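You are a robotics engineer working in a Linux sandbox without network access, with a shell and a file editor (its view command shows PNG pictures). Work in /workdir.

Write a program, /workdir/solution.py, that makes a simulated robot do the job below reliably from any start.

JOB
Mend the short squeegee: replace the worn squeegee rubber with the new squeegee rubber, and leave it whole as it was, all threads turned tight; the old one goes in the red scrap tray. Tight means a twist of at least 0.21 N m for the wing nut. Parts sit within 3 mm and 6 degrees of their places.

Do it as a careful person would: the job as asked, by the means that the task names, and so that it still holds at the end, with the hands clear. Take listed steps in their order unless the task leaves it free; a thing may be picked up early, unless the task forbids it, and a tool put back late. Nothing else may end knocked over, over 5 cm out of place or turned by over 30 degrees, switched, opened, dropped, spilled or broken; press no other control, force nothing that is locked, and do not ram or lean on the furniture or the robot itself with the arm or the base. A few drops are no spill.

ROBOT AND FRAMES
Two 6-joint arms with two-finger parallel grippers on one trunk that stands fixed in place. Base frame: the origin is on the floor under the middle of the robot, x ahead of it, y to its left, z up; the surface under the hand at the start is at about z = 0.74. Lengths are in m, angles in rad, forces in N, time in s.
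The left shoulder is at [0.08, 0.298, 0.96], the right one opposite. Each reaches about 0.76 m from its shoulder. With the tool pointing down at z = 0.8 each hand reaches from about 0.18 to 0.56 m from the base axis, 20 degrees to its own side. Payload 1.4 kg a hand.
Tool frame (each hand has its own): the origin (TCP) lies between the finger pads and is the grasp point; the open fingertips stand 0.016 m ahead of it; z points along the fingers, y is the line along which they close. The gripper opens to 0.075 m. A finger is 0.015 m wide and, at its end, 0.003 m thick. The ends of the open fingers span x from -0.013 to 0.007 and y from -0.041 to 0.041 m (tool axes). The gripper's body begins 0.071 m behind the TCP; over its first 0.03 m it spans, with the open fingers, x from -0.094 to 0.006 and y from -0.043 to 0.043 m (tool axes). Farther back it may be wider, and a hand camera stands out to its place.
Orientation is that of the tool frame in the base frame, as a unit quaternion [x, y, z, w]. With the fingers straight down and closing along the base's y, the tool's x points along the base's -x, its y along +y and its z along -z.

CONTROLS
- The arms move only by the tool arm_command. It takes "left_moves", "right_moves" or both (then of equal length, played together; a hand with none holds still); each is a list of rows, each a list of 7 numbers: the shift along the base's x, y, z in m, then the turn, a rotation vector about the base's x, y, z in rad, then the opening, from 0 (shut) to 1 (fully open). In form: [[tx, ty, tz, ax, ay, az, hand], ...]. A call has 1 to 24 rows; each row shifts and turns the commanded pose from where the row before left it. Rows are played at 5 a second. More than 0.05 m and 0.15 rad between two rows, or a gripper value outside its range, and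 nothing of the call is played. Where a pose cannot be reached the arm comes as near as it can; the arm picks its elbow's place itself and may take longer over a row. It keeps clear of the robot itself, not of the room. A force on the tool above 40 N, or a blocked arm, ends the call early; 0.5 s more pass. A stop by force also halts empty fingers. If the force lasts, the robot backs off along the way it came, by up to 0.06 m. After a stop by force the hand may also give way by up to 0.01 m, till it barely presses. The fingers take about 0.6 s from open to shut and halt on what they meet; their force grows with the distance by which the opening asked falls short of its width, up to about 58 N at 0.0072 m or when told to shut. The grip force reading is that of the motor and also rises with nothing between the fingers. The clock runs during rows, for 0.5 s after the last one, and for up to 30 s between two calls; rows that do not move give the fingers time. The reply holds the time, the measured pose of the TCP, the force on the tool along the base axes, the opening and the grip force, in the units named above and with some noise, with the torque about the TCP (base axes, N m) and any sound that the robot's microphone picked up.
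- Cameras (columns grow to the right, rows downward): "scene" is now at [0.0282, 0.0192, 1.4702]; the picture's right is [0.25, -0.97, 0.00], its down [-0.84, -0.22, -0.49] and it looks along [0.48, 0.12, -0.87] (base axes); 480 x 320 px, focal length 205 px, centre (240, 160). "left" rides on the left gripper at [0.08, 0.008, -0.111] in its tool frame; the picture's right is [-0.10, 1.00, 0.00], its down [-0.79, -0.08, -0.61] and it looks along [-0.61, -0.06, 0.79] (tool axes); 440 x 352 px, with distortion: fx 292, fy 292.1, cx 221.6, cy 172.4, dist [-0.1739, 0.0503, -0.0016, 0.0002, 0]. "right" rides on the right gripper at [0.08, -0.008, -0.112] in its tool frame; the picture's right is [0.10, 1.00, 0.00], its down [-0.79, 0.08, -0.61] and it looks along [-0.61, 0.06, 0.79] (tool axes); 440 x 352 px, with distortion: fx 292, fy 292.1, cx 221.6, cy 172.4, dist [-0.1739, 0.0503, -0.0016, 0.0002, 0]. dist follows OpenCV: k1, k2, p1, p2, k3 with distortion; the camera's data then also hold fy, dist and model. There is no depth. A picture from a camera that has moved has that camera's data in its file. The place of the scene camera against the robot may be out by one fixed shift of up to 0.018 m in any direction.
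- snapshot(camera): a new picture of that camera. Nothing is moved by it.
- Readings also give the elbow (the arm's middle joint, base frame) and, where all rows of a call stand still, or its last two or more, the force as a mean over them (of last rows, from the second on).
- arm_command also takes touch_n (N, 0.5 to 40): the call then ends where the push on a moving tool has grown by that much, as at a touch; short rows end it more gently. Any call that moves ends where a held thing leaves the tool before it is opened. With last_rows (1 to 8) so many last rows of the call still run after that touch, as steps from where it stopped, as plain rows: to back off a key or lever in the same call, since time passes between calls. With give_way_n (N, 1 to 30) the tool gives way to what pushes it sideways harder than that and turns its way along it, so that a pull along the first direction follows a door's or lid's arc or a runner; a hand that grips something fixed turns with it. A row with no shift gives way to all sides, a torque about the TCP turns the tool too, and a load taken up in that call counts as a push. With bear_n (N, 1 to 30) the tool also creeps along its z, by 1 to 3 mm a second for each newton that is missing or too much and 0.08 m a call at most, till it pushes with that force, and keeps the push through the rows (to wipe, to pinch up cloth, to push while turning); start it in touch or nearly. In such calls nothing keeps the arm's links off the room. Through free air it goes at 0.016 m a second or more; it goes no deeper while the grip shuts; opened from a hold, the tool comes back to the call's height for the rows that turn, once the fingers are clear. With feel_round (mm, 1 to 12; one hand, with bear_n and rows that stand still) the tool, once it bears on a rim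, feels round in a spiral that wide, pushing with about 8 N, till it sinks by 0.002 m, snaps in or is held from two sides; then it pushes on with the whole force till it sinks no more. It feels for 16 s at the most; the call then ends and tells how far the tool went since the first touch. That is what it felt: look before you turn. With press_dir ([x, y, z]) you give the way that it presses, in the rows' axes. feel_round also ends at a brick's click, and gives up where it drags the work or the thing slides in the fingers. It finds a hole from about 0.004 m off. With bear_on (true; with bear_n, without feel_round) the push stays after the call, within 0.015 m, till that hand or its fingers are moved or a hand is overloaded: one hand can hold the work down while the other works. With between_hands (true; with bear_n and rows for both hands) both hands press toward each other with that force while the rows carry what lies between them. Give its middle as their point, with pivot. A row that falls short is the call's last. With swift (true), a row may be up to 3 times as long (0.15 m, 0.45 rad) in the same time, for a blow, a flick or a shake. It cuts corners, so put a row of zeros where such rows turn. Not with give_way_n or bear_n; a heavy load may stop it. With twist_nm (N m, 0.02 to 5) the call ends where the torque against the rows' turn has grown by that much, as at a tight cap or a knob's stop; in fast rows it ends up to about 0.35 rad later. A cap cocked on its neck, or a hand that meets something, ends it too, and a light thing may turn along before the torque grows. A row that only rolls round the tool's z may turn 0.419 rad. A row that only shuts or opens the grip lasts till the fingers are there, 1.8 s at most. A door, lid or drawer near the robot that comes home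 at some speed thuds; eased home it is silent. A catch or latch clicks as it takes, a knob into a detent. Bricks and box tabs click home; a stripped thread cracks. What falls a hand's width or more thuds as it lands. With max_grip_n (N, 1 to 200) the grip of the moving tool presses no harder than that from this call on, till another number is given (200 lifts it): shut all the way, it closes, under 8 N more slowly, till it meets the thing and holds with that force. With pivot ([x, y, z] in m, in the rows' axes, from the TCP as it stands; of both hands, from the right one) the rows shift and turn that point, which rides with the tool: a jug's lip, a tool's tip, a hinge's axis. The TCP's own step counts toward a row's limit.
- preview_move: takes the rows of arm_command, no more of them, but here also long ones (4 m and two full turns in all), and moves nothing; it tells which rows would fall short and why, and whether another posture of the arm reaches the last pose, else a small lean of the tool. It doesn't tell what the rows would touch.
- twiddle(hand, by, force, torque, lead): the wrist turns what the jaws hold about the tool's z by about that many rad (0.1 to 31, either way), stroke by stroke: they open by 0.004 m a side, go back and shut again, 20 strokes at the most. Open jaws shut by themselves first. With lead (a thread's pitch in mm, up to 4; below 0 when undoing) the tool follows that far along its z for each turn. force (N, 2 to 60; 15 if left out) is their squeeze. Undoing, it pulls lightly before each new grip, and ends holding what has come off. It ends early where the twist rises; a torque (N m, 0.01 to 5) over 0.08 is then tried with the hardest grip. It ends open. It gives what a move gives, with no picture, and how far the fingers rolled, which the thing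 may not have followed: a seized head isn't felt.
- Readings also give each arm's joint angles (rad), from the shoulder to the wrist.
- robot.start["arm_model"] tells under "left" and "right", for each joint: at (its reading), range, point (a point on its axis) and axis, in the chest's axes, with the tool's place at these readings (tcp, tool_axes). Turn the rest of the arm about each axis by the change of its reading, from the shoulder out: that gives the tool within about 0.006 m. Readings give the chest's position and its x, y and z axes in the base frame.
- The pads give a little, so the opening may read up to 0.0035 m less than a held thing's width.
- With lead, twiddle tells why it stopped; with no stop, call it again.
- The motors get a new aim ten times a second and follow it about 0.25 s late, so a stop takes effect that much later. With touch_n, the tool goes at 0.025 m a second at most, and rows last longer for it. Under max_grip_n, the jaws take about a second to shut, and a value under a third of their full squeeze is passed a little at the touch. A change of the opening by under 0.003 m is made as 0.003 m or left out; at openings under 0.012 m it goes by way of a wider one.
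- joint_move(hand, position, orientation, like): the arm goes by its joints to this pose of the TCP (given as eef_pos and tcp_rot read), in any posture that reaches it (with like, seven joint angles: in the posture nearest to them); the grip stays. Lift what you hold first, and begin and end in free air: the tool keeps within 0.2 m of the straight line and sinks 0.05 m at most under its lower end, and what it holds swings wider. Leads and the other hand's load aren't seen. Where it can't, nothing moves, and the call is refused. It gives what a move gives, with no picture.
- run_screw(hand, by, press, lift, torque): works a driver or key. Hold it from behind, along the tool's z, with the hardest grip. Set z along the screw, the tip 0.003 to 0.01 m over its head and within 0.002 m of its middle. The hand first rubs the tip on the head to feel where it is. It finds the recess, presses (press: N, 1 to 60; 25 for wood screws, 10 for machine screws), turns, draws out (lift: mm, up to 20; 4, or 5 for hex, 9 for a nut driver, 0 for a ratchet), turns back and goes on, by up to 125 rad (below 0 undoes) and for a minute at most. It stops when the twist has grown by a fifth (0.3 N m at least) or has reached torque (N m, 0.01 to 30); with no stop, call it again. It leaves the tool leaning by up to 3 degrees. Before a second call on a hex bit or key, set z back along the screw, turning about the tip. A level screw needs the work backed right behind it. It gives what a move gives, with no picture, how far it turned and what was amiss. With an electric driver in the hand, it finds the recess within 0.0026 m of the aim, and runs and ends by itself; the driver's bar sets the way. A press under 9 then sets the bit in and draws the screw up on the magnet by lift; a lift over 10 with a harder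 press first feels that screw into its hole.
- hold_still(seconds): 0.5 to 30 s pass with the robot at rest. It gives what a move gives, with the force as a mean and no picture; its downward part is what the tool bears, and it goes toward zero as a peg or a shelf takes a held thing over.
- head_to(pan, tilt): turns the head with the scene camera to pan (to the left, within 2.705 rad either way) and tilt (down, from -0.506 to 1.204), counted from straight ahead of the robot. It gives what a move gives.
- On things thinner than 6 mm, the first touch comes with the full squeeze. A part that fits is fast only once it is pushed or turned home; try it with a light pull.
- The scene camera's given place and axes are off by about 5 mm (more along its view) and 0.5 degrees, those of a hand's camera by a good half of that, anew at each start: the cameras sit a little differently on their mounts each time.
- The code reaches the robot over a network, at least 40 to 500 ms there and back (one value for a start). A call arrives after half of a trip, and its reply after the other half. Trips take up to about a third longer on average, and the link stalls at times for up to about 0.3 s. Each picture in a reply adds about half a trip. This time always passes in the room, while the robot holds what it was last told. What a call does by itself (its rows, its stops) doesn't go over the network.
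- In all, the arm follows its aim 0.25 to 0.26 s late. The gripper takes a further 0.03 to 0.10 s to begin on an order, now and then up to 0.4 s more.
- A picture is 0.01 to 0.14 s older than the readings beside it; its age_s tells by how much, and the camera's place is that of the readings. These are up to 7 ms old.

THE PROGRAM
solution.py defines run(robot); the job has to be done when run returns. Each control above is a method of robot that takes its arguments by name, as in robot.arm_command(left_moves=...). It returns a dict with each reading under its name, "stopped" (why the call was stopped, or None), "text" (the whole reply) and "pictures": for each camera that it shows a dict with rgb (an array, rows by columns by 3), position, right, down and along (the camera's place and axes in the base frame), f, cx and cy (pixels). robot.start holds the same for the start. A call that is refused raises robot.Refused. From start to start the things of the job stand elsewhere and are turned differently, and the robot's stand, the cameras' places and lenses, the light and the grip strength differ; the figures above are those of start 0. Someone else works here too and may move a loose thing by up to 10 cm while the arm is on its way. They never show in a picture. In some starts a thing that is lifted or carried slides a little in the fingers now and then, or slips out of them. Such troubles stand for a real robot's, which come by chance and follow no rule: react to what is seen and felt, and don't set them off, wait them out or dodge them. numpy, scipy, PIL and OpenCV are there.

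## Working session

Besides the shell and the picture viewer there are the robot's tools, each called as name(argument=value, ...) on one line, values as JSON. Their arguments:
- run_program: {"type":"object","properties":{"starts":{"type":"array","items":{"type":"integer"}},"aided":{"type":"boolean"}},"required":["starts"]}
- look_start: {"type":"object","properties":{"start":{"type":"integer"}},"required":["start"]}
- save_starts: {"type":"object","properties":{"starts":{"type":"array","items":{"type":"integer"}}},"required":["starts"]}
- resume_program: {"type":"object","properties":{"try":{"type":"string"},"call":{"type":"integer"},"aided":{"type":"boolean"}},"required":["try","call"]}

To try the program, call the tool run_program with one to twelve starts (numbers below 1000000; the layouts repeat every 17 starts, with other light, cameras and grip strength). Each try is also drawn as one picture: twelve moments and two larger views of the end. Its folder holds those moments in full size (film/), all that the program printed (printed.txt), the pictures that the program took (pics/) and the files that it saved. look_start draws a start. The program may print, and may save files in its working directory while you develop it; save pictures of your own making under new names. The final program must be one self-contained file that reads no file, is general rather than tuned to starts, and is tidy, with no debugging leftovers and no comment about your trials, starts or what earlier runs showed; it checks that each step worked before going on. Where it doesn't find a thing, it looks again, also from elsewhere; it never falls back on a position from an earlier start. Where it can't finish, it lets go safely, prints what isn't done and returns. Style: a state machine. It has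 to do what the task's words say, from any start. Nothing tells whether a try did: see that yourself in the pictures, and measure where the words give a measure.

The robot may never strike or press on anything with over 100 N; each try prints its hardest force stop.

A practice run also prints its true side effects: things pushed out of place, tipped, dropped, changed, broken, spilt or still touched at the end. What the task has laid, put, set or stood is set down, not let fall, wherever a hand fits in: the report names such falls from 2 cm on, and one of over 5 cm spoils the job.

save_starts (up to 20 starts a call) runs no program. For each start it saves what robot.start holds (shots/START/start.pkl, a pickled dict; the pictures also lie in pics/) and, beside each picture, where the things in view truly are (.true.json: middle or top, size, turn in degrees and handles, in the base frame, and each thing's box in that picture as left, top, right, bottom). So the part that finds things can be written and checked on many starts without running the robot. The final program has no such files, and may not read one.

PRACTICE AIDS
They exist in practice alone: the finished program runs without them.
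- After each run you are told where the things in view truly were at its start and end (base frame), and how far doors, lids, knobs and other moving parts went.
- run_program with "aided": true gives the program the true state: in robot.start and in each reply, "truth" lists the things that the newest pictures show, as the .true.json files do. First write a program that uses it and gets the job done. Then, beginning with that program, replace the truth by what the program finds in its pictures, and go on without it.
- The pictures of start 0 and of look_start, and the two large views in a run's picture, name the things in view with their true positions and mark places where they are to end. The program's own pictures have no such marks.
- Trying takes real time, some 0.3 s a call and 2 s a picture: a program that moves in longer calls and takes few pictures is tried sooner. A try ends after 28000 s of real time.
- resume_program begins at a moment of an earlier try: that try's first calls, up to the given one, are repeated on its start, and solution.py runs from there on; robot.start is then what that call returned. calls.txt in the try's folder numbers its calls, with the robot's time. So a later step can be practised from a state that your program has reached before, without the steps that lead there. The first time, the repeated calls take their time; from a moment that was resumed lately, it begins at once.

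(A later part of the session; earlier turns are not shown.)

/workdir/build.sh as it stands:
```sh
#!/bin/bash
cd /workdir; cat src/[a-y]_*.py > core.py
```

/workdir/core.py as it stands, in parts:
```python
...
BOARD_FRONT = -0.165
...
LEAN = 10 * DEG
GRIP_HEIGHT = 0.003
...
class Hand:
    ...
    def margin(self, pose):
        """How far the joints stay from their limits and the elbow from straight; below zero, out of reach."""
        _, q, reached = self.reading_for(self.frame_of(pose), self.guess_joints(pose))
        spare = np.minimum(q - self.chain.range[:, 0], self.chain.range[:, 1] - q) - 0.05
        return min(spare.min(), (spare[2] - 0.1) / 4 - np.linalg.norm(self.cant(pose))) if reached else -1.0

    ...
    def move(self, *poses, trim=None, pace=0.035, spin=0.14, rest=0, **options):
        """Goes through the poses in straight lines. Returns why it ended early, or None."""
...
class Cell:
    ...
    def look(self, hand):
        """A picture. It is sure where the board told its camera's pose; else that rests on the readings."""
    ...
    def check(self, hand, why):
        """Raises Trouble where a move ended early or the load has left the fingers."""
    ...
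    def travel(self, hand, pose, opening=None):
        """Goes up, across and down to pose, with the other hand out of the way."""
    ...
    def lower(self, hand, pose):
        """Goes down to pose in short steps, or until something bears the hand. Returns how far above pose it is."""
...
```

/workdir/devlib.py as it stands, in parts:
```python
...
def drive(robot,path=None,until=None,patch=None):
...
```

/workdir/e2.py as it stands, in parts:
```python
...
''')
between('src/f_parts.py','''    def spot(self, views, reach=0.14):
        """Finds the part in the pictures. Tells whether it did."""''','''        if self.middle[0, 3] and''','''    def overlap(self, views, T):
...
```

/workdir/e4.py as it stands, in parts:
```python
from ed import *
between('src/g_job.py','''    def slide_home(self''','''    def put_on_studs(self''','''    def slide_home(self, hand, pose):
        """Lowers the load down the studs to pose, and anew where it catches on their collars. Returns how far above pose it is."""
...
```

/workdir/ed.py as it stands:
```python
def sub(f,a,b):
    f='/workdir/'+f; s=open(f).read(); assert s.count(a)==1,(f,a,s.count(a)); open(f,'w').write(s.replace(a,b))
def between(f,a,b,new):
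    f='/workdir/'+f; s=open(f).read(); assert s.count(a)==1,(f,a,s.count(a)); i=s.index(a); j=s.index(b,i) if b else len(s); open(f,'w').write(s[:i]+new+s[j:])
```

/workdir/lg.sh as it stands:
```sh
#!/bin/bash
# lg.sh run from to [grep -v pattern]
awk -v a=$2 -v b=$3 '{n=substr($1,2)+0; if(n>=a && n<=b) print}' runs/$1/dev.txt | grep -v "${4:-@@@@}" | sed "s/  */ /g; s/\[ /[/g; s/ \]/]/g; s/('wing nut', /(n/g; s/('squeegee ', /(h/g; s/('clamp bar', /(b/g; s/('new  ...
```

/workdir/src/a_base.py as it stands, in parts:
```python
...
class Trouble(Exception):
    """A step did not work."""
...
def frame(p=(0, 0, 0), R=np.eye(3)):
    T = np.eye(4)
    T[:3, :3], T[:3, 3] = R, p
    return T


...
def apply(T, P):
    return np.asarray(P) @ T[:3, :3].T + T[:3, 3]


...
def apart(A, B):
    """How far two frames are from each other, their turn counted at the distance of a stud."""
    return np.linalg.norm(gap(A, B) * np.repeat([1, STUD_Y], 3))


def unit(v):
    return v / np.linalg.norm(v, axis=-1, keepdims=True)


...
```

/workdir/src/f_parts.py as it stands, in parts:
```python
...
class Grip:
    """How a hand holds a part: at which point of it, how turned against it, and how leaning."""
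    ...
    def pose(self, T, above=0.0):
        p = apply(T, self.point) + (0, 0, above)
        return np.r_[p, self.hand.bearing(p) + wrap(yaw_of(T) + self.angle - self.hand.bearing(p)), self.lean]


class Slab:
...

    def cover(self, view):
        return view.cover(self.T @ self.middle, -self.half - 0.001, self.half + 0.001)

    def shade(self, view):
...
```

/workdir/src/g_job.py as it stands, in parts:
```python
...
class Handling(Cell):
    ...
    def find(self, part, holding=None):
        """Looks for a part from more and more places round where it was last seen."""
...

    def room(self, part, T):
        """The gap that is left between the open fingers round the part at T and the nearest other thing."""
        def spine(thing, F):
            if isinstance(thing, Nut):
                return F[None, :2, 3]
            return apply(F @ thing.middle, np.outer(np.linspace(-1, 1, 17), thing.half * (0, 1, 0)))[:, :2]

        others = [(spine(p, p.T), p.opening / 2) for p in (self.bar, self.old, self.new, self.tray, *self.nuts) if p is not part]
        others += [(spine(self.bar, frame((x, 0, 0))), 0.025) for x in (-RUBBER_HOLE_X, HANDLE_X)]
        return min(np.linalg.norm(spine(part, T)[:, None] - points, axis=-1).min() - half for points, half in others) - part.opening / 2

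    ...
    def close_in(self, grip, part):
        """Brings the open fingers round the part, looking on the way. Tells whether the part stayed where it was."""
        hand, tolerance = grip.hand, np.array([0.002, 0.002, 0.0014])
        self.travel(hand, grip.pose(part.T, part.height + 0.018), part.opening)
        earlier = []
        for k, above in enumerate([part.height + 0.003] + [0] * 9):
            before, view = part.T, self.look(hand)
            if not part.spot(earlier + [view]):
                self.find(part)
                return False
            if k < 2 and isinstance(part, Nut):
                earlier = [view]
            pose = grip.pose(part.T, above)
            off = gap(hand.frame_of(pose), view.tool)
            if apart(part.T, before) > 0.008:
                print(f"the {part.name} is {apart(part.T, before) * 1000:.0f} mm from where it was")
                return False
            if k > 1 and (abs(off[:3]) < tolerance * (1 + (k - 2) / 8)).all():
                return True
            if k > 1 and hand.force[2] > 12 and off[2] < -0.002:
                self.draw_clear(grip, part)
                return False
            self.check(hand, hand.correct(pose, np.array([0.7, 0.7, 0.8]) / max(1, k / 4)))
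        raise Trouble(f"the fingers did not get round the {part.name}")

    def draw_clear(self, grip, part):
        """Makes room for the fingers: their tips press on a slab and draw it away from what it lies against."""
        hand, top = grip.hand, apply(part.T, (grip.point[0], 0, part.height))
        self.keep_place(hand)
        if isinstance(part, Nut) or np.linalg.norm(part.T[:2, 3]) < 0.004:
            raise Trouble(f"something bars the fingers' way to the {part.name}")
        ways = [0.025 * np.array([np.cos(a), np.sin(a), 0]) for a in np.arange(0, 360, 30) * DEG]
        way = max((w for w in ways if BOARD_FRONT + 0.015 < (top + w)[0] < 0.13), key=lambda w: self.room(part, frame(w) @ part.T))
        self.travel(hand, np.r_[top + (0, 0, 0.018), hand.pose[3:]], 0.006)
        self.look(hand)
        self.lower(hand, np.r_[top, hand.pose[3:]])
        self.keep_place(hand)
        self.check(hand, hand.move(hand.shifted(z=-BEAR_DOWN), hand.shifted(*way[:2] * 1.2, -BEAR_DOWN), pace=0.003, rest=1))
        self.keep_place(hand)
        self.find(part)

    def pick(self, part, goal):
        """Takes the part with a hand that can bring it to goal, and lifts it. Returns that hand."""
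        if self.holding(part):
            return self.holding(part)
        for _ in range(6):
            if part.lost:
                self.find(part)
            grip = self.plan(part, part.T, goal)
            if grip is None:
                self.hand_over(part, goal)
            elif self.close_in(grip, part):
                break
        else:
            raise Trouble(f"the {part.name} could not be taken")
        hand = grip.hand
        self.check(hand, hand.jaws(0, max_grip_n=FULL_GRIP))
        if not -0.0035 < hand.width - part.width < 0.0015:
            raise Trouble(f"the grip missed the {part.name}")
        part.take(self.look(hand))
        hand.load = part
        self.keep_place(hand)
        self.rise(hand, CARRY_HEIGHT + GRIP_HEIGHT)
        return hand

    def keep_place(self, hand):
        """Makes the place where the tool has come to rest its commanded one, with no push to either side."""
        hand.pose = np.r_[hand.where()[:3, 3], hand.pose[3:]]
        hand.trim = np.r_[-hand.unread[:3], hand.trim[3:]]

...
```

View /workdir/my/m.png

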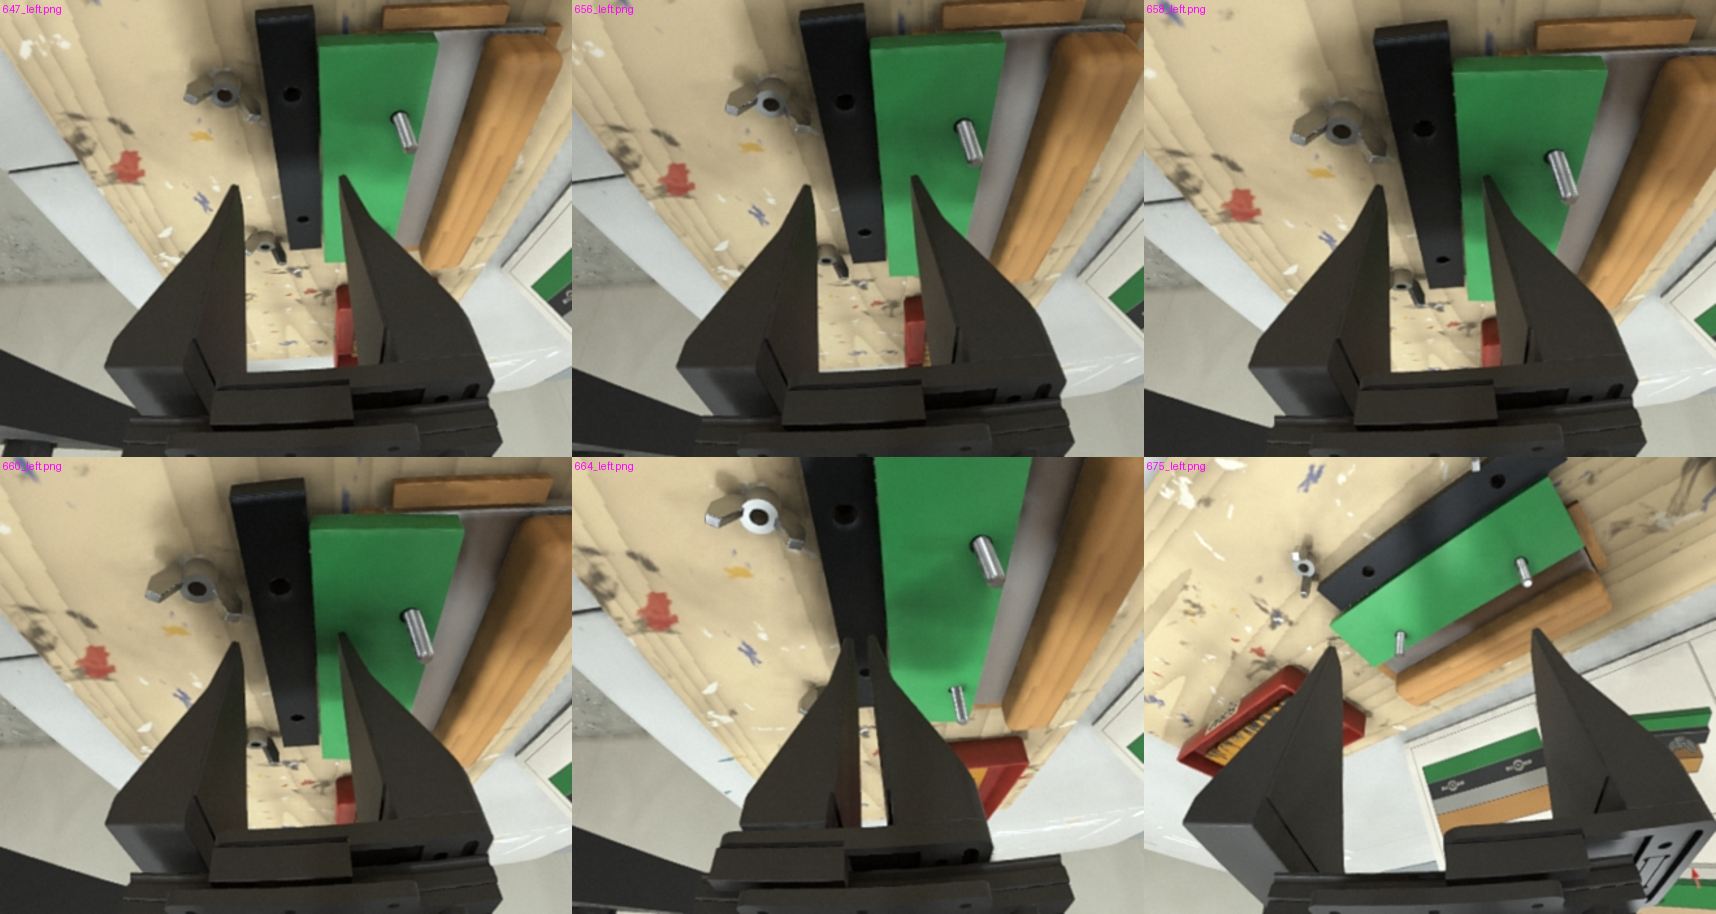

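```bash
cd /workdir && cat ed.py && python - <<'E'
from ed import *
f='src/g_job.py'
between(f,'    def draw_clear(self, grip, part):','    def pick(self, part, goal):','''    def draw_clear(self, part):
        """Makes room for the fingers: they hook behind one end of a slab and draw it past what it lies against."""
        def merit(option):
            hook, T = option
            sound = (T @ part.middle)[0, 3] > BOARD_FRONT + 0.03 and min(hook.hand.margin(hook.pose(F)) for F in (part.T, T)) > 0
            return min(self.room(part, T, 0.5), 0.004) - 0.02 * apart(T, part.T) if sound else -1.0

        if isinstance(part, Nut) or part.T[2, 3] > 0.004:
            raise Trouble(f"something bars the fingers' way to the {part.name}")
        options = [(part.hook(hand, side), part.T @ frame((0, side * far, 0)))
                   for hand in self.hands for side in (-1, 1) for far in np.arange(0.04, 0.15, 0.02)]
        hook, T = max(options, key=merit)
        if merit((hook, T)) == -1.0:
            raise Trouble(f"the {part.name} cannot be drawn clear")
        hand = hook.hand
        print("draw clear", hand.side, hook.pose(part.T), hook.pose(T), merit((hook, T)))
        self.travel(hand, hook.pose(part.T, 0.025), 0.008)
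        self.look(hand)
        if self.lower(hand, hook.pose(part.T)) < 0.003:
            self.check(hand, hand.move(hook.pose(T), pace=0.005, rest=1))
            self.check(hand, hand.move(hook.pose(T @ frame((0, 0.4 * hook.point[1] - 0.4 * np.sign(hook.point[1]) * part.half[1], 0))), rest=1))
            part.T = T
        self.find(part)

''')
sub(f,'''                self.draw_clear(grip, part)
''','''                self.keep_place(hand)
                self.draw_clear(part)
''')
sub(f,'''    def room(self, part, T):
        """The gap that is left between the open fingers round the part at T and the nearest other thing."""
        def spine(thing, F):
            if isinstance(thing, Nut):
                return F[None, :2, 3]
            return apply(F @ thing.middle, np.outer(np.linspace(-1, 1, 17), thing.half * (0, 1, 0)))[:, :2]
''','''    def room(self, part, T, share=1.0):
        """The gap between the nearest other thing and the open fingers round the part at T, over that share of its length."""
        def spine(thing, F, span=1.0):
            if isinstance(thing, Nut):
                return F[None, :2, 3]
            return apply(F @ thing.middle, np.outer(np.linspace(-span, span, 17), thing.half * (0, 1, 0)))[:, :2]
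''')
sub(f,"np.linalg.norm(spine(part, T)[:, None] - points, axis=-1)","np.linalg.norm(spine(part, T, share)[:, None] - points, axis=-1)")
sub(f,'''            self.check(hand, hand.move(hook.pose(T @ frame((0, 0.4 * hook.point[1] - 0.4 * np.sign(hook.point[1]) * part.half[1], 0))), rest=1))
''','''            self.check(hand, hand.move(hook.pose(T) + 0.008 * np.r_[unit(part.T[:3, 3] - T[:3, 3]), 0, 0], rest=1))
''')
sub('src/f_parts.py','''    def cover(self, view):
        return view.cover(self.T @ self.middle, -self.half - 0.001, self.half + 0.001)
''','''    def hook(self, hand, side):
        """The fingers behind the end from which they can draw it toward that side."""
        return Grip(hand, (self.middle[0, 3], -side * (self.half[1] + 0.016), GRIP_HEIGHT), -side * np.pi / 2, LEAN, 0)

    def cover(self, view):
        return view.cover(self.T @ self.middle, -self.half - 0.001, self.half + 0.001)
''')
E
./build.sh; cat solution.py
```

```text
def sub(f,a,b):
    f='/workdir/'+f; s=open(f).read(); assert s.count(a)==1,(f,a,s.count(a)); open(f,'w').write(s.replace(a,b))
def between(f,a,b,new):
    f='/workdir/'+f; s=open(f).read(); assert s.count(a)==1,(f,a,s.count(a)); i=s.index(a); j=s.index(b,i) if b else len(s); open(f,'w').write(s[:i]+new+s[j:])
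import sys; sys.path.insert(0,'/workdir')
from devlib import *
def run(robot): drive(robot,'/workdir/runs/025_start9/s_584.pkl',until='fit_nut')
```

resume_program(try="025_start9", call=584, aided=true)

```text
start 9: the program ran to its end; ended at 933 s after 78 calls; force stops 0; side effects: none; picture: runs/033_start9/film.png
truly, at the start (base frame, m): new squeegee rubber middle [0.519, 0.295, 0.761], turned -90.0 degrees; clamp bar middle [0.505, 0.06, 0.768], turned -90.0 degrees; wing nut middle [0.505, 0.105, 0.781], turned -90.0 degrees; wing nut middle [0.505, 0.015, 0.781], turned -90.0 degrees; worn squeegee rubber middle [0.493, 0.06, 0.759], turned -90.0 degrees; red scrap tray top [0.525, -0.18, 0.753], turned -90.0 degrees; squeegee work board middle [0.475, 0.06, 0.748], turned -90.0 degrees; squeegee holder middle [0.529, 0.06, 0.767], turned -90.0 degrees; red scrap tray middle [0.525, -0.18, 0.761], turned -90.0 degrees; squeegee leaflet middle [0.742, 0.109, 0.873], turned -94.0 degrees
truly, at the end (base frame, m): new squeegee rubber middle [0.494, 0.06, 0.759], turned -90.0 degrees; clamp bar middle [0.506, 0.06, 0.768], turned -90.0 degrees; wing nut middle [0.43, 0.121, 0.758], turned -26.0 degrees; wing nut middle [0.432, 0.0, 0.758], turned -40.0 degrees; worn squeegee rubber middle [0.524, -0.182, 0.757], turned -89.0 degrees; red scrap tray top [0.525, -0.18, 0.753], turned -90.0 degrees; squeegee holder middle [0.529, 0.06, 0.767], turned -90.0 degrees; squeegee work board middle [0.475, 0.06, 0.748], turned -90.0 degrees; squeegee leaflet middle [0.742, 0.109, 0.873], turned -94.0 degrees; red scrap tray middle [0.525, -0.18, 0.761], turned -90.0 degrees
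fit_nut {('unscrew_nut', -1): 1, ('fit_new', -1): 2, ('fit_bar', -1): 1}
```

```bash
cd /workdir && W=220 ./lg.sh 033_start9 604 680 "follow\|over studs" | head -40
```

```text
[606] look l [-46.05 -90.22 26.52] miss [-0.71 5.45 0.84 -0.06 -0.68 0.86] F [-7.9 6.3 1.4] w 0.0075 [(new[493,60,759],-90,6),(b[459,71,753],-90,0),(h[529,60,767],-90,0)]
[621] look l [-48.99 153.4 100.11] miss [3.33 -2.16 -0.11 0.34 -0.54 0.99] F [7.3 -1.1 0.3] w 0.075 [(new[494,60,759],-90,7),(b[455,198,753],-89,0),(h[529,60,767],-90,0)]
[624] look l [-49.63 158.95 32.42] miss [-1.66 -1.79 -2.34 -0.24 -0.08 -0.65] F [-0.4 -1.9 2.1] w 0.0381 [(new[494,60,759],-90,7),(b[455,198,753],-89,0),(h[529,60,767],-90,0)]
[626] look l [-49.63 158.92 14.05] miss [-1.09 -2.03 0.11 -0.19 0.15 -0.42] F [0. 0.17 1.96] w 0.0381 [(new[494,60,759],-90,7),(b[455,198,753],-89,0),(h[529,60,767],-90,0)]
[628] look l [-49.57 158.34 3.34] miss [-1.15 -1.41 -0.43 -0.23 -0.02 -0.31] F [-2.5 1.01 2.49] w 0.0381 [(new[494,60,759],-90,7),(b[455,198,753],-89,0),(h[529,60,767],-90,0)]
[630] look l [-49.95 158.16 3.34] miss [-0.78 -1.23 -0.43 -0.2 -0.21 -0.17] F [-6.14 1.39 2.23] w 0.0209 [(new[494,60,759],-90,7),(b[456,198,753],-90,0),(h[529,60,767],-90,0)]
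[639] look l [-38.34 17.12 53.29] miss [-1.55 1.77 -2.95 0.6 0.53 0.38] F [-7.4 3.3 -1.] w 0.0209 [(new[494,60,759],-90,7),(b[467,58,803],-90,1),(h[529,60,767],-90,0)]
[643] look l [2.19 13.54 52.88] miss [-2.09 5.43 -2.59 -0.12 -0.41 -0.04] F [-1.12 -0.1 1.37] w 0.0209 [(new[494,60,759],-90,7),(b[507,54,802],-90,0),(h[529,60,767],-90,0)]
[645] look l [-2.73 19.18 40.59] miss [2.83 -0.21 6.7 -0.43 -1.02 -0.03] F [8.44 -3.99 -1.5] w 0.0209 [(new[494,60,759],-90,7),(b[502,59,789],-90,1),(h[529,60,767],-90,0)]
[647] look l [-0.45 19.14 44.] miss [0.56 -0.16 0.01 0.18 -0.3 0.06] F [3.14 -1.78 -2.16] w 0.0209 [(new[494,60,759],-90,7),(b[505,59,793],-90,0),(h[529,60,767],-90,0)]
[649] look l [-0.77 19.3 41.45] miss [0.87 -0.33 -0.43 0.18 -0.28 0.05] F [1.67 -0.8 -1.32] w 0.0209 [(new[494,60,759],-90,7),(b[504,60,790],-90,0),(h[529,60,767],-90,0)]
[659] short of seat 0.0011665988911188085 [-6.14 2.99 1.8] [-0.44 -0.01 -1.17]
[662] look l [2.01 19.24 27.42] miss [-1.47 -0.26 2.63 0.16 0.53 0.04] F [5.4 -2.1 -2.3] w 0.0319 [(new[494,60,759],-90,0),(b[506,60,768],-90,0),(h[529,60,767],-90,0)]
[662] clamp bar True [0.91 0.97 0.7 0.14 0.57 0.17]
[662] === END fit_nut clock 932.9 pics 19 real 140 {('unscrew_nut',-1): 1,('fit_new',-1): 2,('fit_bar',-1): 1}
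```

```bash
cd /workdir && cat > solution.py <<'E'
import sys; sys.path.insert(0,'/workdir')
from devlib import *
def run(robot): drive(robot)
E
```

```text
(no output)
```

run_program(starts=[13,15,16,17,18,22,23,24,25,27,28,43], aided=true)

```text
start 13: the program ran to its end; ended at 1695 s after 871 calls; force stops 0; side effects: none; picture: runs/034_start13/film.png
truly, at the start (base frame, m): new squeegee rubber middle [0.469, 0.245, 0.761], turned -90.0 degrees; clamp bar middle [0.455, 0.01, 0.768], turned -90.0 degrees; wing nut middle [0.455, 0.055, 0.781], turned -90.0 degrees; worn squeegee rubber middle [0.443, 0.01, 0.759], turned -90.0 degrees; red scrap tray top [0.475, -0.23, 0.753], turned -90.0 degrees; squeegee work board middle [0.425, 0.01, 0.748], turned -90.0 degrees; red scrap tray middle [0.475, -0.23, 0.761], turned -90.0 degrees; squeegee holder middle [0.479, 0.01, 0.767], turned -90.0 degrees; squeegee leaflet middle [0.721, -0.02, 0.873], turned -92.0 degrees
truly, at the end (base frame, m): new squeegee rubber middle [0.444, 0.012, 0.759], turned -91.0 degrees; clamp bar middle [0.456, 0.01, 0.768], turned -90.0 degrees; wing nut middle [0.456, 0.056, 0.781], turned -169.0 degrees; wing nut middle [0.456, -0.034, 0.781], turned 118.0 degrees; worn squeegee rubber middle [0.476, -0.231, 0.757], turned -89.0 degrees; red scrap tray top [0.476, -0.23, 0.753], turned -90.0 degrees; red scrap tray middle [0.476, -0.23, 0.761], turned -90.0 degrees; printed yellow t-shirt middle [0.491, 0.62, 0.775], its own corners (two of the hem, then the upper outer ends) [[0.571, 0.616, 0.742], [0.496, 0.598, 0.741], [0.474, 0.719, 0.741], [0.552, 0.547, 0.743]], the middle of its top edge [0.399, 0.673, 0.742], 17% lying open
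done {}

start 15: the program ran to its end; ended at 1307 s after 802 calls; force stops 0; side effects: none; picture: runs/034_start15/film.png
truly, at the start (base frame, m): new squeegee rubber middle [0.469, 0.145, 0.761], turned -90.0 degrees; clamp bar middle [0.455, -0.09, 0.768], turned -90.0 degrees; wing nut middle [0.455, -0.045, 0.781], turned -90.0 degrees; wing nut middle [0.455, -0.135, 0.781], turned -90.0 degrees; worn squeegee rubber middle [0.443, -0.09, 0.759], turned -90.0 degrees; red scrap tray top [0.475, -0.33, 0.753], turned -90.0 degrees; squeegee work board middle [0.425, -0.09, 0.748], turned -90.0 degrees; red scrap tray middle [0.475, -0.33, 0.761], turned -90.0 degrees; squeegee holder middle [0.479, -0.09, 0.767], turned -90.0 degrees
truly, at the end (base frame, m): new squeegee rubber middle [0.444, -0.089, 0.759], turned -91.0 degrees; clamp bar middle [0.455, -0.088, 0.768], turned -91.0 degrees; wing nut middle [0.455, -0.044, 0.781], turned 12.0 degrees; worn squeegee rubber middle [0.476, -0.336, 0.757], turned -90.0 degrees; red scrap tray top [0.475, -0.33, 0.753], turned -90.0 degrees; red scrap tray middle [0.475, -0.33, 0.761], turned -90.0 degrees; printed yellow t-shirt middle [0.491, 0.52, 0.775], its own corners (two of the hem, then the upper outer ends) [[0.572, 0.515, 0.742], [0.496, 0.497, 0.741], [0.475, 0.618, 0.741], [0.552, 0.447, 0.743]], the middle of its top edge [0.399, 0.573, 0.742], 17% lying open; squeegee work board middle [0.425, -0.09, 0.748], turned -90.0 degrees; squeegee holder middle [0.479, -0.089, 0.767], turned -90.0 degrees
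done {}

start 16: the program ran to its end; ended at 1609 s after 859 calls; force stops 0; side effects: none; picture: runs/034_start16/film.png
truly, at the start (base frame, m): new squeegee rubber middle [0.469, 0.195, 0.761], turned -90.0 degrees; clamp bar middle [0.455, -0.04, 0.768], turned -90.0 degrees; wing nut middle [0.455, 0.005, 0.781], turned -90.0 degrees; wing nut middle [0.455, -0.085, 0.781], turned -90.0 degrees; worn squeegee rubber middle [0.443, -0.04, 0.759], turned -90.0 degrees; red scrap tray top [0.475, -0.28, 0.753], turned -90.0 degrees; squeegee work board middle [0.425, -0.04, 0.748], turned -90.0 degrees; squeegee holder middle [0.479, -0.04, 0.767], turned -90.0 degrees; red scrap tray middle [0.475, -0.28, 0.761], turned -90.0 degrees
truly, at the end (base frame, m): new squeegee rubber middle [0.444, -0.039, 0.759], turned -91.0 degrees; clamp bar middle [0.456, -0.039, 0.768], turned -90.0 degrees; wing nut middle [0.455, 0.006, 0.781], turned -161.0 degrees; wing nut middle [0.455, -0.084, 0.781], turned 5.0 degrees; worn squeegee rubber middle [0.474, -0.28, 0.757], turned -89.0 degrees; red scrap tray top [0.475, -0.28, 0.753], turned -90.0 degrees; red scrap tray middle [0.475, -0.28, 0.761], turned -90.0 degrees; printed yellow t-shirt middle [0.491, 0.57, 0.775], its own corners (two of the hem, then the upper outer ends) [[0.572, 0.565, 0.742], [0.496, 0.547, 0.741], [0.475, 0.668, 0.741], [0.552, 0.497, 0.743]], the middle of its top edge [0.399, 0.623, 0.742], 17% lying open; squeegee work board middle [0.425, -0.04, 0.748], turned -90.0 degrees; squeegee holder middle [0.479, -0.039, 0.767], turned -90.0 degrees
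done {('remove_bar', -1): 1}

start 17: the program ran to its end; ended at 1507 s after 846 calls; force stops 0; side effects: none; picture: runs/034_start17/film.png
truly, at the start (base frame, m): new squeegee rubber middle [0.419, 0.345, 0.761], turned -90.0 degrees; clamp bar middle [0.405, 0.11, 0.768], turned -90.0 degrees; wing nut middle [0.405, 0.155, 0.781], turned -90.0 degrees; wing nut middle [0.405, 0.065, 0.781], turned -90.0 degrees; worn squeegee rubber middle [0.393, 0.11, 0.759], turned -90.0 degrees; red scrap tray top [0.425, -0.13, 0.753], turned -90.0 degrees; squeegee work board middle [0.375, 0.11, 0.748], turned -90.0 degrees; squeegee holder middle [0.429, 0.11, 0.767], turned -90.0 degrees; red scrap tray middle [0.425, -0.13, 0.761], turned -90.0 degrees; squeegee leaflet middle [0.679, 0.192, 0.873], turned -103.0 degrees
truly, at the end (base frame, m): new squeegee rubber middle [0.395, 0.11, 0.759], turned -90.0 degrees; clamp bar middle [0.406, 0.111, 0.768], turned -90.0 degrees; wing nut middle [0.406, 0.155, 0.781], turned -42.0 degrees; wing nut middle [0.405, 0.065, 0.781], turned 129.0 degrees; worn squeegee rubber middle [0.424, -0.131, 0.757], turned -91.0 degrees; red scrap tray top [0.425, -0.13, 0.753], turned -90.0 degrees; squeegee work board middle [0.375, 0.11, 0.748], turned -90.0 degrees; red scrap tray middle [0.425, -0.13, 0.761], turned -90.0 degrees; squeegee holder middle [0.429, 0.11, 0.767], turned -90.0 degrees; printed yellow t-shirt middle [0.441, 0.72, 0.775], its own corners (two of the hem, then the upper outer ends) [[0.522, 0.715, 0.742], [0.446, 0.697, 0.741], [0.425, 0.818, 0.741], [0.502, 0.647, 0.743]], the middle of its top edge [0.349, 0.773, 0.742], 17% lying open
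done {}

start 18: the program ran to its end; ended at 1354 s after 986 calls; force stops 7, the hardest at 56 N; side effects: none; picture: runs/034_start18/film.png
truly, at the start (base frame, m): new squeegee rubber middle [0.369, 0.295, 0.761], turned -90.0 degrees; clamp bar middle [0.355, 0.06, 0.768], turned -90.0 degrees; wing nut middle [0.355, 0.105, 0.781], turned -90.0 degrees; wing nut middle [0.355, 0.015, 0.781], turned -90.0 degrees; worn squeegee rubber middle [0.343, 0.06, 0.759], turned -90.0 degrees; red scrap tray top [0.375, -0.18, 0.753], turned -90.0 degrees; squeegee work board middle [0.325, 0.06, 0.748], turned -90.0 degrees; squeegee holder middle [0.379, 0.06, 0.767], turned -90.0 degrees; red scrap tray middle [0.375, -0.18, 0.761], turned -90.0 degrees; squeegee leaflet middle [0.632, 0.076, 0.873], turned -97.0 degrees
truly, at the end (base frame, m): new squeegee rubber middle [0.345, 0.06, 0.759], turned -90.0 degrees; clamp bar middle [0.356, 0.059, 0.768], turned -89.0 degrees; wing nut middle [0.284, 0.119, 0.758], turned 142.0 degrees; wing nut middle [0.356, 0.015, 0.781], turned 117.0 degrees; worn squeegee rubber middle [0.375, -0.183, 0.757], turned -89.0 degrees; red scrap tray top [0.376, -0.18, 0.753], turned -90.0 degrees; red scrap tray middle [0.376, -0.18, 0.761], turned -90.0 degrees; squeegee work board middle [0.326, 0.06, 0.748], turned -90.0 degrees; squeegee holder middle [0.38, 0.06, 0.767], turned -90.0 degrees; printed yellow t-shirt middle [0.391, 0.67, 0.775], its own corners (two of the hem, then the upper outer ends) [[0.471, 0.666, 0.742], [0.396, 0.647, 0.741], [0.374, 0.768, 0.741], [0.452, 0.597, 0.743]], the middle of its top edge [0.299, 0.723, 0.742], 17% lying open
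given_up {('fit_new', -1): 1, ('fit_nut', 1): 8}

start 22: the program ran to its end; ended at 1349 s after 859 calls; force stops 0; side effects: none; picture: runs/034_start22/film.png
truly, at the start (base frame, m): new squeegee rubber middle [0.469, 0.145, 0.761], turned -90.0 degrees; clamp bar middle [0.455, -0.09, 0.768], turned -90.0 degrees; wing nut middle [0.455, -0.045, 0.781], turned -90.0 degrees; wing nut middle [0.455, -0.135, 0.781], turned -90.0 degrees; worn squeegee rubber middle [0.443, -0.09, 0.759], turned -90.0 degrees; red scrap tray top [0.475, -0.33, 0.753], turned -90.0 degrees; squeegee work board middle [0.425, -0.09, 0.748], turned -90.0 degrees; squeegee holder middle [0.479, -0.09, 0.767], turned -90.0 degrees; red scrap tray middle [0.475, -0.33, 0.761], turned -90.0 degrees
truly, at the end (base frame, m): new squeegee rubber middle [0.445, -0.089, 0.759], turned -90.0 degrees; clamp bar middle [0.455, -0.089, 0.768], turned -90.0 degrees; wing nut middle [0.456, -0.044, 0.781], turned 11.0 degrees; wing nut middle [0.455, -0.134, 0.781], turned 4.0 degrees; worn squeegee rubber middle [0.474, -0.332, 0.757], turned -89.0 degrees; red scrap tray top [0.475, -0.33, 0.753], turned -90.0 degrees; red scrap tray middle [0.475, -0.33, 0.761], turned -90.0 degrees; printed yellow t-shirt middle [0.491, 0.52, 0.775], its own corners (two of the hem, then the upper outer ends) [[0.572, 0.515, 0.742], [0.496, 0.497, 0.741], [0.475, 0.618, 0.741], [0.552, 0.447, 0.743]], the middle of its top edge [0.399, 0.573, 0.742], 17% lying open; squeegee work board middle [0.425, -0.09, 0.748], turned -90.0 degrees; squeegee holder middle [0.479, -0.089, 0.767], turned -90.0 degrees
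done {('scrap_old', -1): 1}

start 23: the program ran to its end; ended at 1467 s after 878 calls; force stops 0; side effects: none; picture: runs/034_start23/film.png
truly, at the start (base frame, m): new squeegee rubber middle [0.469, 0.295, 0.761], turned -90.0 degrees; clamp bar middle [0.455, 0.06, 0.768], turned -90.0 degrees; wing nut middle [0.455, 0.015, 0.781], turned -90.0 degrees; worn squeegee rubber middle [0.443, 0.06, 0.759], turned -90.0 degrees; red scrap tray top [0.475, -0.18, 0.753], turned -90.0 degrees; squeegee work board middle [0.425, 0.06, 0.748], turned -90.0 degrees; squeegee holder middle [0.479, 0.06, 0.767], turned -90.0 degrees; red scrap tray middle [0.475, -0.18, 0.761], turned -90.0 degrees; squeegee leaflet middle [0.734, 0.104, 0.873], turned -105.0 degrees
truly, at the end (base frame, m): new squeegee rubber middle [0.445, 0.061, 0.759], turned -90.0 degrees; clamp bar middle [0.456, 0.059, 0.768], turned -91.0 degrees; wing nut middle [0.456, 0.105, 0.781], turned 138.0 degrees; wing nut middle [0.455, 0.015, 0.781], turned 130.0 degrees; worn squeegee rubber middle [0.474, -0.186, 0.757], turned -89.0 degrees; red scrap tray top [0.476, -0.18, 0.753], turned -90.0 degrees; red scrap tray middle [0.476, -0.18, 0.761], turned -90.0 degrees; squeegee work board middle [0.425, 0.06, 0.748], turned -90.0 degrees; squeegee holder middle [0.479, 0.06, 0.767], turned -90.0 degrees; printed yellow t-shirt middle [0.491, 0.67, 0.775], its own corners (two of the hem, then the upper outer ends) [[0.571, 0.666, 0.742], [0.496, 0.648, 0.741], [0.474, 0.769, 0.741], [0.552, 0.597, 0.743]], the middle of its top edge [0.399, 0.723, 0.742], 17% lying open
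done {('tighten_nut', 1): 1}

start 24: the program ran to its end; ended at 1606 s after 868 calls; force stops 0; side effects: none; picture: runs/034_start24/film.png
truly, at the start (base frame, m): new squeegee rubber middle [0.469, 0.245, 0.761], turned -90.0 degrees; clamp bar middle [0.455, 0.01, 0.768], turned -90.0 degrees; wing nut middle [0.455, 0.055, 0.781], turned -90.0 degrees; wing nut middle [0.455, -0.035, 0.781], turned -90.0 degrees; worn squeegee rubber middle [0.443, 0.01, 0.759], turned -90.0 degrees; red scrap tray top [0.475, -0.23, 0.753], turned -90.0 degrees; squeegee work board middle [0.425, 0.01, 0.748], turned -90.0 degrees; squeegee holder middle [0.479, 0.01, 0.767], turned -90.0 degrees; red scrap tray middle [0.475, -0.23, 0.761], turned -90.0 degrees; squeegee leaflet middle [0.706, -0.031, 0.873], turned -86.0 degrees
truly, at the end (base frame, m): new squeegee rubber middle [0.445, 0.011, 0.759], turned -90.0 degrees; clamp bar middle [0.456, 0.011, 0.768], turned -90.0 degrees; wing nut middle [0.456, 0.055, 0.781], turned 125.0 degrees; wing nut middle [0.455, -0.035, 0.781], turned 101.0 degrees; worn squeegee rubber middle [0.474, -0.235, 0.757], turned -89.0 degrees; red scrap tray top [0.475, -0.23, 0.753], turned -90.0 degrees; red scrap tray middle [0.475, -0.23, 0.761], turned -90.0 degrees; printed yellow t-shirt middle [0.491, 0.62, 0.775], its own corners (two of the hem, then the upper outer ends) [[0.572, 0.615, 0.742], [0.496, 0.597, 0.741], [0.475, 0.718, 0.741], [0.552, 0.547, 0.743]], the middle of its top edge [0.399, 0.673, 0.742], 17% lying open; squeegee work board middle [0.425, 0.01, 0.748], turned -90.0 degrees
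done {}

start 25: the program ran to its end; ended at 1380 s after 857 calls; force stops 0; side effects: none; picture: runs/034_start25/film.png
truly, at the start (base frame, m): new squeegee rubber middle [0.369, 0.295, 0.761], turned -90.0 degrees; clamp bar middle [0.355, 0.06, 0.768], turned -90.0 degrees; wing nut middle [0.355, 0.105, 0.781], turned -90.0 degrees; wing nut middle [0.355, 0.015, 0.781], turned -90.0 degrees; worn squeegee rubber middle [0.343, 0.06, 0.759], turned -90.0 degrees; red scrap tray top [0.375, -0.18, 0.753], turned -90.0 degrees; red scrap tray middle [0.375, -0.18, 0.761], turned -90.0 degrees; squeegee holder middle [0.379, 0.06, 0.767], turned -90.0 degrees; squeegee work board middle [0.325, 0.06, 0.748], turned -90.0 degrees; squeegee leaflet middle [0.649, 0.105, 0.873], turned -97.0 degrees
truly, at the end (base frame, m): new squeegee rubber middle [0.344, 0.06, 0.759], turned -90.0 degrees; clamp bar middle [0.355, 0.061, 0.768], turned -90.0 degrees; wing nut middle [0.356, 0.105, 0.781], turned -54.0 degrees; wing nut middle [0.355, 0.015, 0.781], turned -63.0 degrees; worn squeegee rubber middle [0.375, -0.183, 0.757], turned -89.0 degrees; red scrap tray top [0.376, -0.18, 0.753], turned -90.0 degrees; red scrap tray middle [0.376, -0.18, 0.761], turned -90.0 degrees; squeegee work board middle [0.326, 0.06, 0.748], turned -90.0 degrees; printed yellow t-shirt middle [0.391, 0.67, 0.775], its own corners (two of the hem, then the upper outer ends) [[0.472, 0.665, 0.742], [0.396, 0.647, 0.741], [0.375, 0.768, 0.741], [0.452, 0.597, 0.743]], the middle of its top edge [0.299, 0.723, 0.742], 17% lying open; squeegee holder middle [0.38, 0.06, 0.767], turned -90.0 degrees
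done {}

start 27: the program ran to its end; ended at 1553 s after 932 calls; force stops 0; side effects: none; picture: runs/034_start27/film.png
truly, at the start (base frame, m): new squeegee rubber middle [0.469, 0.245, 0.761], turned -90.0 degrees; clamp bar middle [0.455, 0.01, 0.768], turned -90.0 degrees; wing nut middle [0.455, 0.055, 0.781], turned -90.0 degrees; wing nut middle [0.455, -0.035, 0.781], turned -90.0 degrees; worn squeegee rubber middle [0.443, 0.01, 0.759], turned -90.0 degrees; red scrap tray top [0.475, -0.23, 0.753], turned -90.0 degrees; red scrap tray middle [0.475, -0.23, 0.761], turned -90.0 degrees; squeegee work board middle [0.425, 0.01, 0.748], turned -90.0 degrees; squeegee holder middle [0.479, 0.01, 0.767], turned -90.0 degrees
truly, at the end (base frame, m): new squeegee rubber middle [0.445, 0.011, 0.759], turned -90.0 degrees; clamp bar middle [0.457, 0.011, 0.768], turned -90.0 degrees; wing nut middle [0.456, 0.055, 0.781], turned -151.0 degrees; wing nut middle [0.456, -0.035, 0.781], turned 105.0 degrees; worn squeegee rubber middle [0.475, -0.23, 0.757], turned -89.0 degrees; red scrap tray top [0.475, -0.23, 0.753], turned -90.0 degrees; red scrap tray middle [0.475, -0.23, 0.761], turned -90.0 degrees; printed yellow t-shirt middle [0.491, 0.62, 0.775], its own corners (two of the hem, then the upper outer ends) [[0.572, 0.615, 0.742], [0.496, 0.597, 0.741], [0.475, 0.718, 0.741], [0.552, 0.547, 0.743]], the middle of its top edge [0.399, 0.673, 0.742], 17% lying open; squeegee work board middle [0.425, 0.01, 0.748], turned -90.0 degrees
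done {('fit_new', -1): 1}

start 28: the program ran to its end; ended at 1384 s after 846 calls; force stops 0; side effects: none; picture: runs/034_start28/film.png
truly, at the start (base frame, m): new squeegee rubber middle [0.469, 0.145, 0.761], turned -90.0 degrees; clamp bar middle [0.455, -0.09, 0.768], turned -90.0 degrees; wing nut middle [0.455, -0.045, 0.781], turned -90.0 degrees; wing nut middle [0.455, -0.135, 0.781], turned -90.0 degrees; worn squeegee rubber middle [0.443, -0.09, 0.759], turned -90.0 degrees; red scrap tray top [0.475, -0.33, 0.753], turned -90.0 degrees; squeegee work board middle [0.425, -0.09, 0.748], turned -90.0 degrees; red scrap tray middle [0.475, -0.33, 0.761], turned -90.0 degrees; squeegee holder middle [0.479, -0.09, 0.767], turned -90.0 degrees; squeegee leaflet middle [0.694, -0.089, 0.873], turned -89.0 degrees
truly, at the end (base frame, m): new squeegee rubber middle [0.445, -0.09, 0.759], turned -90.0 degrees; clamp bar middle [0.456, -0.088, 0.768], turned -90.0 degrees; wing nut middle [0.455, -0.044, 0.781], turned 22.0 degrees; wing nut middle [0.455, -0.134, 0.781], turned 14.0 degrees; worn squeegee rubber middle [0.475, -0.333, 0.757], turned -89.0 degrees; red scrap tray top [0.475, -0.33, 0.753], turned -90.0 degrees; red scrap tray middle [0.475, -0.33, 0.761], turned -90.0 degrees; printed yellow t-shirt middle [0.491, 0.52, 0.775], its own corners (two of the hem, then the upper outer ends) [[0.572, 0.515, 0.742], [0.496, 0.497, 0.741], [0.475, 0.618, 0.741], [0.552, 0.447, 0.743]], the middle of its top edge [0.399, 0.573, 0.742], 17% lying open; squeegee work board middle [0.425, -0.09, 0.748], turned -90.0 degrees; squeegee holder middle [0.479, -0.089, 0.767], turned -90.0 degrees
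done {}

start 43: the program ran to its end; ended at 1378 s after 910 calls; force stops 0; side effects: none; picture: runs/034_start43/film.png
truly, at the start (base frame, m): new squeegee rubber middle [0.519, 0.295, 0.761], turned -90.0 degrees; clamp bar middle [0.505, 0.06, 0.768], turned -90.0 degrees; wing nut middle [0.505, 0.015, 0.781], turned -90.0 degrees; worn squeegee rubber middle [0.493, 0.06, 0.759], turned -90.0 degrees; red scrap tray top [0.525, -0.18, 0.753], turned -90.0 degrees; squeegee work board middle [0.475, 0.06, 0.748], turned -90.0 degrees; squeegee holder middle [0.529, 0.06, 0.767], turned -90.0 degrees; red scrap tray middle [0.525, -0.18, 0.761], turned -90.0 degrees
truly, at the end (base frame, m): new squeegee rubber middle [0.494, 0.061, 0.759], turned -91.0 degrees; clamp bar middle [0.506, 0.061, 0.768], turned -90.0 degrees; wing nut middle [0.506, 0.106, 0.781], turned -49.0 degrees; wing nut middle [0.505, 0.016, 0.781], turned -177.0 degrees; worn squeegee rubber middle [0.525, -0.186, 0.757], turned -89.0 degrees; red scrap tray top [0.525, -0.18, 0.753], turned -90.0 degrees; red scrap tray middle [0.525, -0.18, 0.761], turned -90.0 degrees
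done {}
```

```bash
cd /workdir && for s in 13 15 16 17 18 22 23 24 25 27 28 43; do echo "--- $s"; grep -n "STOP\|SOUND\|^\[[0-9]*\] [a-z ]*: the \|from where it was\|draw clear\|UNSURE" runs/034_start$s/dev.txt | cut -c1-200 | head -30; done
```

```text
--- 13
88:[369]    look r UNSURE [-11.72 -18.15   8.89] miss [ 0.31 -0.51  0.02 -0.17  0.1  -0.11] F [1.15 1.32 4.01] w 0.0444 [('worn sque', [443, 10, 759], -90, 6), ('squeegee ', [479, 10, 767], -90, 0), (
206:[695] the wing nut is 70 mm from where it was
256:[871] done: the new rubber is clamped, both wing nuts are tight, and the worn rubber is in the scrap tray
--- 15
148:[479] the wing nut is 77 mm from where it was
244:[802] done: the new rubber is clamped, both wing nuts are tight, and the worn rubber is in the scrap tray
--- 16
80:[337] STOP stopped in row 4 (right hand): the held thing left the tool; the commanded pose is now the measured one clock: 675.2 left_eef_pos: [0.2519, 0.3592, 0.9563] left_tcp_rot: [0.001, 0.999, -
81:[339] take the clamp bar off: the clamp bar slipped out of the fingers
136:[468] the clamp bar is 96 mm from where it was
259:[859] done: the new rubber is clamped, both wing nuts are tight, and the worn rubber is in the scrap tray
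--- 17
84:[351]    look l UNSURE [-11.03  29.78   8.42] miss [-1.44 -1.   -0.54  0.06  0.3   0.2 ] F [ 0.45 -0.08  6.22] w 0.0444 [('worn sque', [394, 109, 760], -90, 5), ('squeegee ', [429, 109, 767], -90, 
259:[846] done: the new rubber is clamped, both wing nuts are tight, and the worn rubber is in the scrap tray
--- 18
86:[362]    look r UNSURE [-10.35 -17.53   8.  ] miss [-1.23 -0.17  0.68 -0.24  0.35 -0.1 ] F [0.8  1.23 3.75] w 0.0445 [('worn sque', [344, 60, 760], -90, 7), ('squeegee ', [380, 60, 767], -90, 0), (
104:[403] STOP stopped in row 4 (left hand): the held thing left the tool; the commanded pose is now the measured one clock: 648.2 left_eef_pos: [0.3649, 0.3189, 0.7929] left_tcp_rot: [0.665, 0.741, -
105:[405] fit the new rubber: the new rubber slipped out of the fingers
227:[705] put the wing nuts back: the grip missed the wing nut
237:[723] STOP stopped in row 2 (left hand): the force on the tool passed its limit at 56 N (the readings are from after the stop); the commanded pose is now the measured one clock: 1100.3 left_eef_po
238:[725] put the wing nuts back: the left arm was stopped: stopped in row 2 (left hand): the force on the tool passed its limit at 56 N (the readings are from after the stop); the commanded pose is n
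252:[743] STOP stopped in row 3 (left hand): the force on the tool passed its limit at 42 N (the readings are from after the stop); the commanded pose is now the measured one clock: 1123.1 left_eef_po
253:[745] put the wing nuts back: the left arm was stopped: stopped in row 3 (left hand): the force on the tool passed its limit at 42 N (the readings are from after the stop); the commanded pose is n
276:[772] STOP stopped in row 3 (left hand): the force on the tool passed its limit at 40 N (the readings are from after the stop); the commanded pose is now the measured one clock: 1150.7 left_eef_po
277:[774] put the wing nuts back: the left arm was stopped: stopped in row 3 (left hand): the force on the tool passed its limit at 40 N (the readings are from after the stop); the commanded pose is n
303:[804] STOP stopped in row 2 (left hand): the force on the tool passed its limit at 45 N (the readings are from after the stop); the commanded pose is now the measured one clock: 1180.5 left_eef_po
304:[806] put the wing nuts back: the left arm was stopped: stopped in row 2 (left hand): the force on the tool passed its limit at 45 N (the readings are from after the stop); the commanded pose is n
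330:[834] STOP stopped in row 4 (left hand): the force on the tool passed its limit at 41 N (the readings are from after the stop); the commanded pose is now the measured one clock: 1207.7 left_eef_po
331:[836] put the wing nuts back: the left arm was stopped: stopped in row 4 (left hand): the force on the tool passed its limit at 41 N (the readings are from after the stop); the commanded pose is n
357:[864] STOP stopped in row 4 (left hand): the force on the tool passed its limit at 41 N (the readings are from after the stop); the commanded pose is now the measured one clock: 1234.8 left_eef_po
358:[866] put the wing nuts back: the left arm was stopped: stopped in row 4 (left hand): the force on the tool passed its limit at 41 N (the readings are from after the stop); the commanded pose is n
444:[973] STOP stopped in row 4 (left hand): the force on the tool passed its limit at 43 N (the readings are from after the stop); the commanded pose is now the measured one clock: 1337.9 left_eef_po
445:[975] put the wing nuts back: the left arm was stopped: stopped in row 4 (left hand): the force on the tool passed its limit at 43 N (the readings are from after the stop); the commanded pose is n
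--- 22
86:[363] STOP stopped in row 4 (right hand): the held thing left the tool; the commanded pose is now the measured one clock: 603.3 left_eef_pos: [0.2334, 0.3559, 0.9584] left_tcp_rot: [-0.025, 1.0, 0.
87:[365] put the worn rubber in the scrap tray: the worn rubber slipped out of the fingers
159:[514] the wing nut is 91 mm from where it was
257:[859] done: the new rubber is clamped, both wing nuts are tight, and the worn rubber is in the scrap tray
--- 23
265:[842] tighten the wing nuts: the left arm was stopped: out of reach
280:[878] done: the new rubber is clamped, both wing nuts are tight, and the worn rubber is in the scrap tray
--- 24
254:[868] done: the new rubber is clamped, both wing nuts are tight, and the worn rubber is in the scrap tray
--- 25
249:[857] done: the new rubber is clamped, both wing nuts are tight, and the worn rubber is in the scrap tray
--- 27
125:[455] fit the new rubber: the new rubber does not lie on its seat
243:[763] the wing nut is 65 mm from where it was
294:[932] done: the new rubber is clamped, both wing nuts are tight, and the worn rubber is in the scrap tray
--- 28
85:[360]    look r UNSURE [-12.25 -18.52   9.09] miss [ 0.79 -0.31 -0.11 -0.04 -0.09  0.14] F [-0.61 -0.32  3.09] w 0.0446 [('worn sque', [444, -90, 759], -90, 7), ('squeegee ', [479, -90, 767], -90, 
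258:[846] done: the new rubber is clamped, both wing nuts are tight, and the worn rubber is in the scrap tray
--- 43
196:[695] the wing nut is 55 mm from where it was
270:[910] done: the new rubber is clamped, both wing nuts are tight, and the worn rubber is in the scrap tray
```

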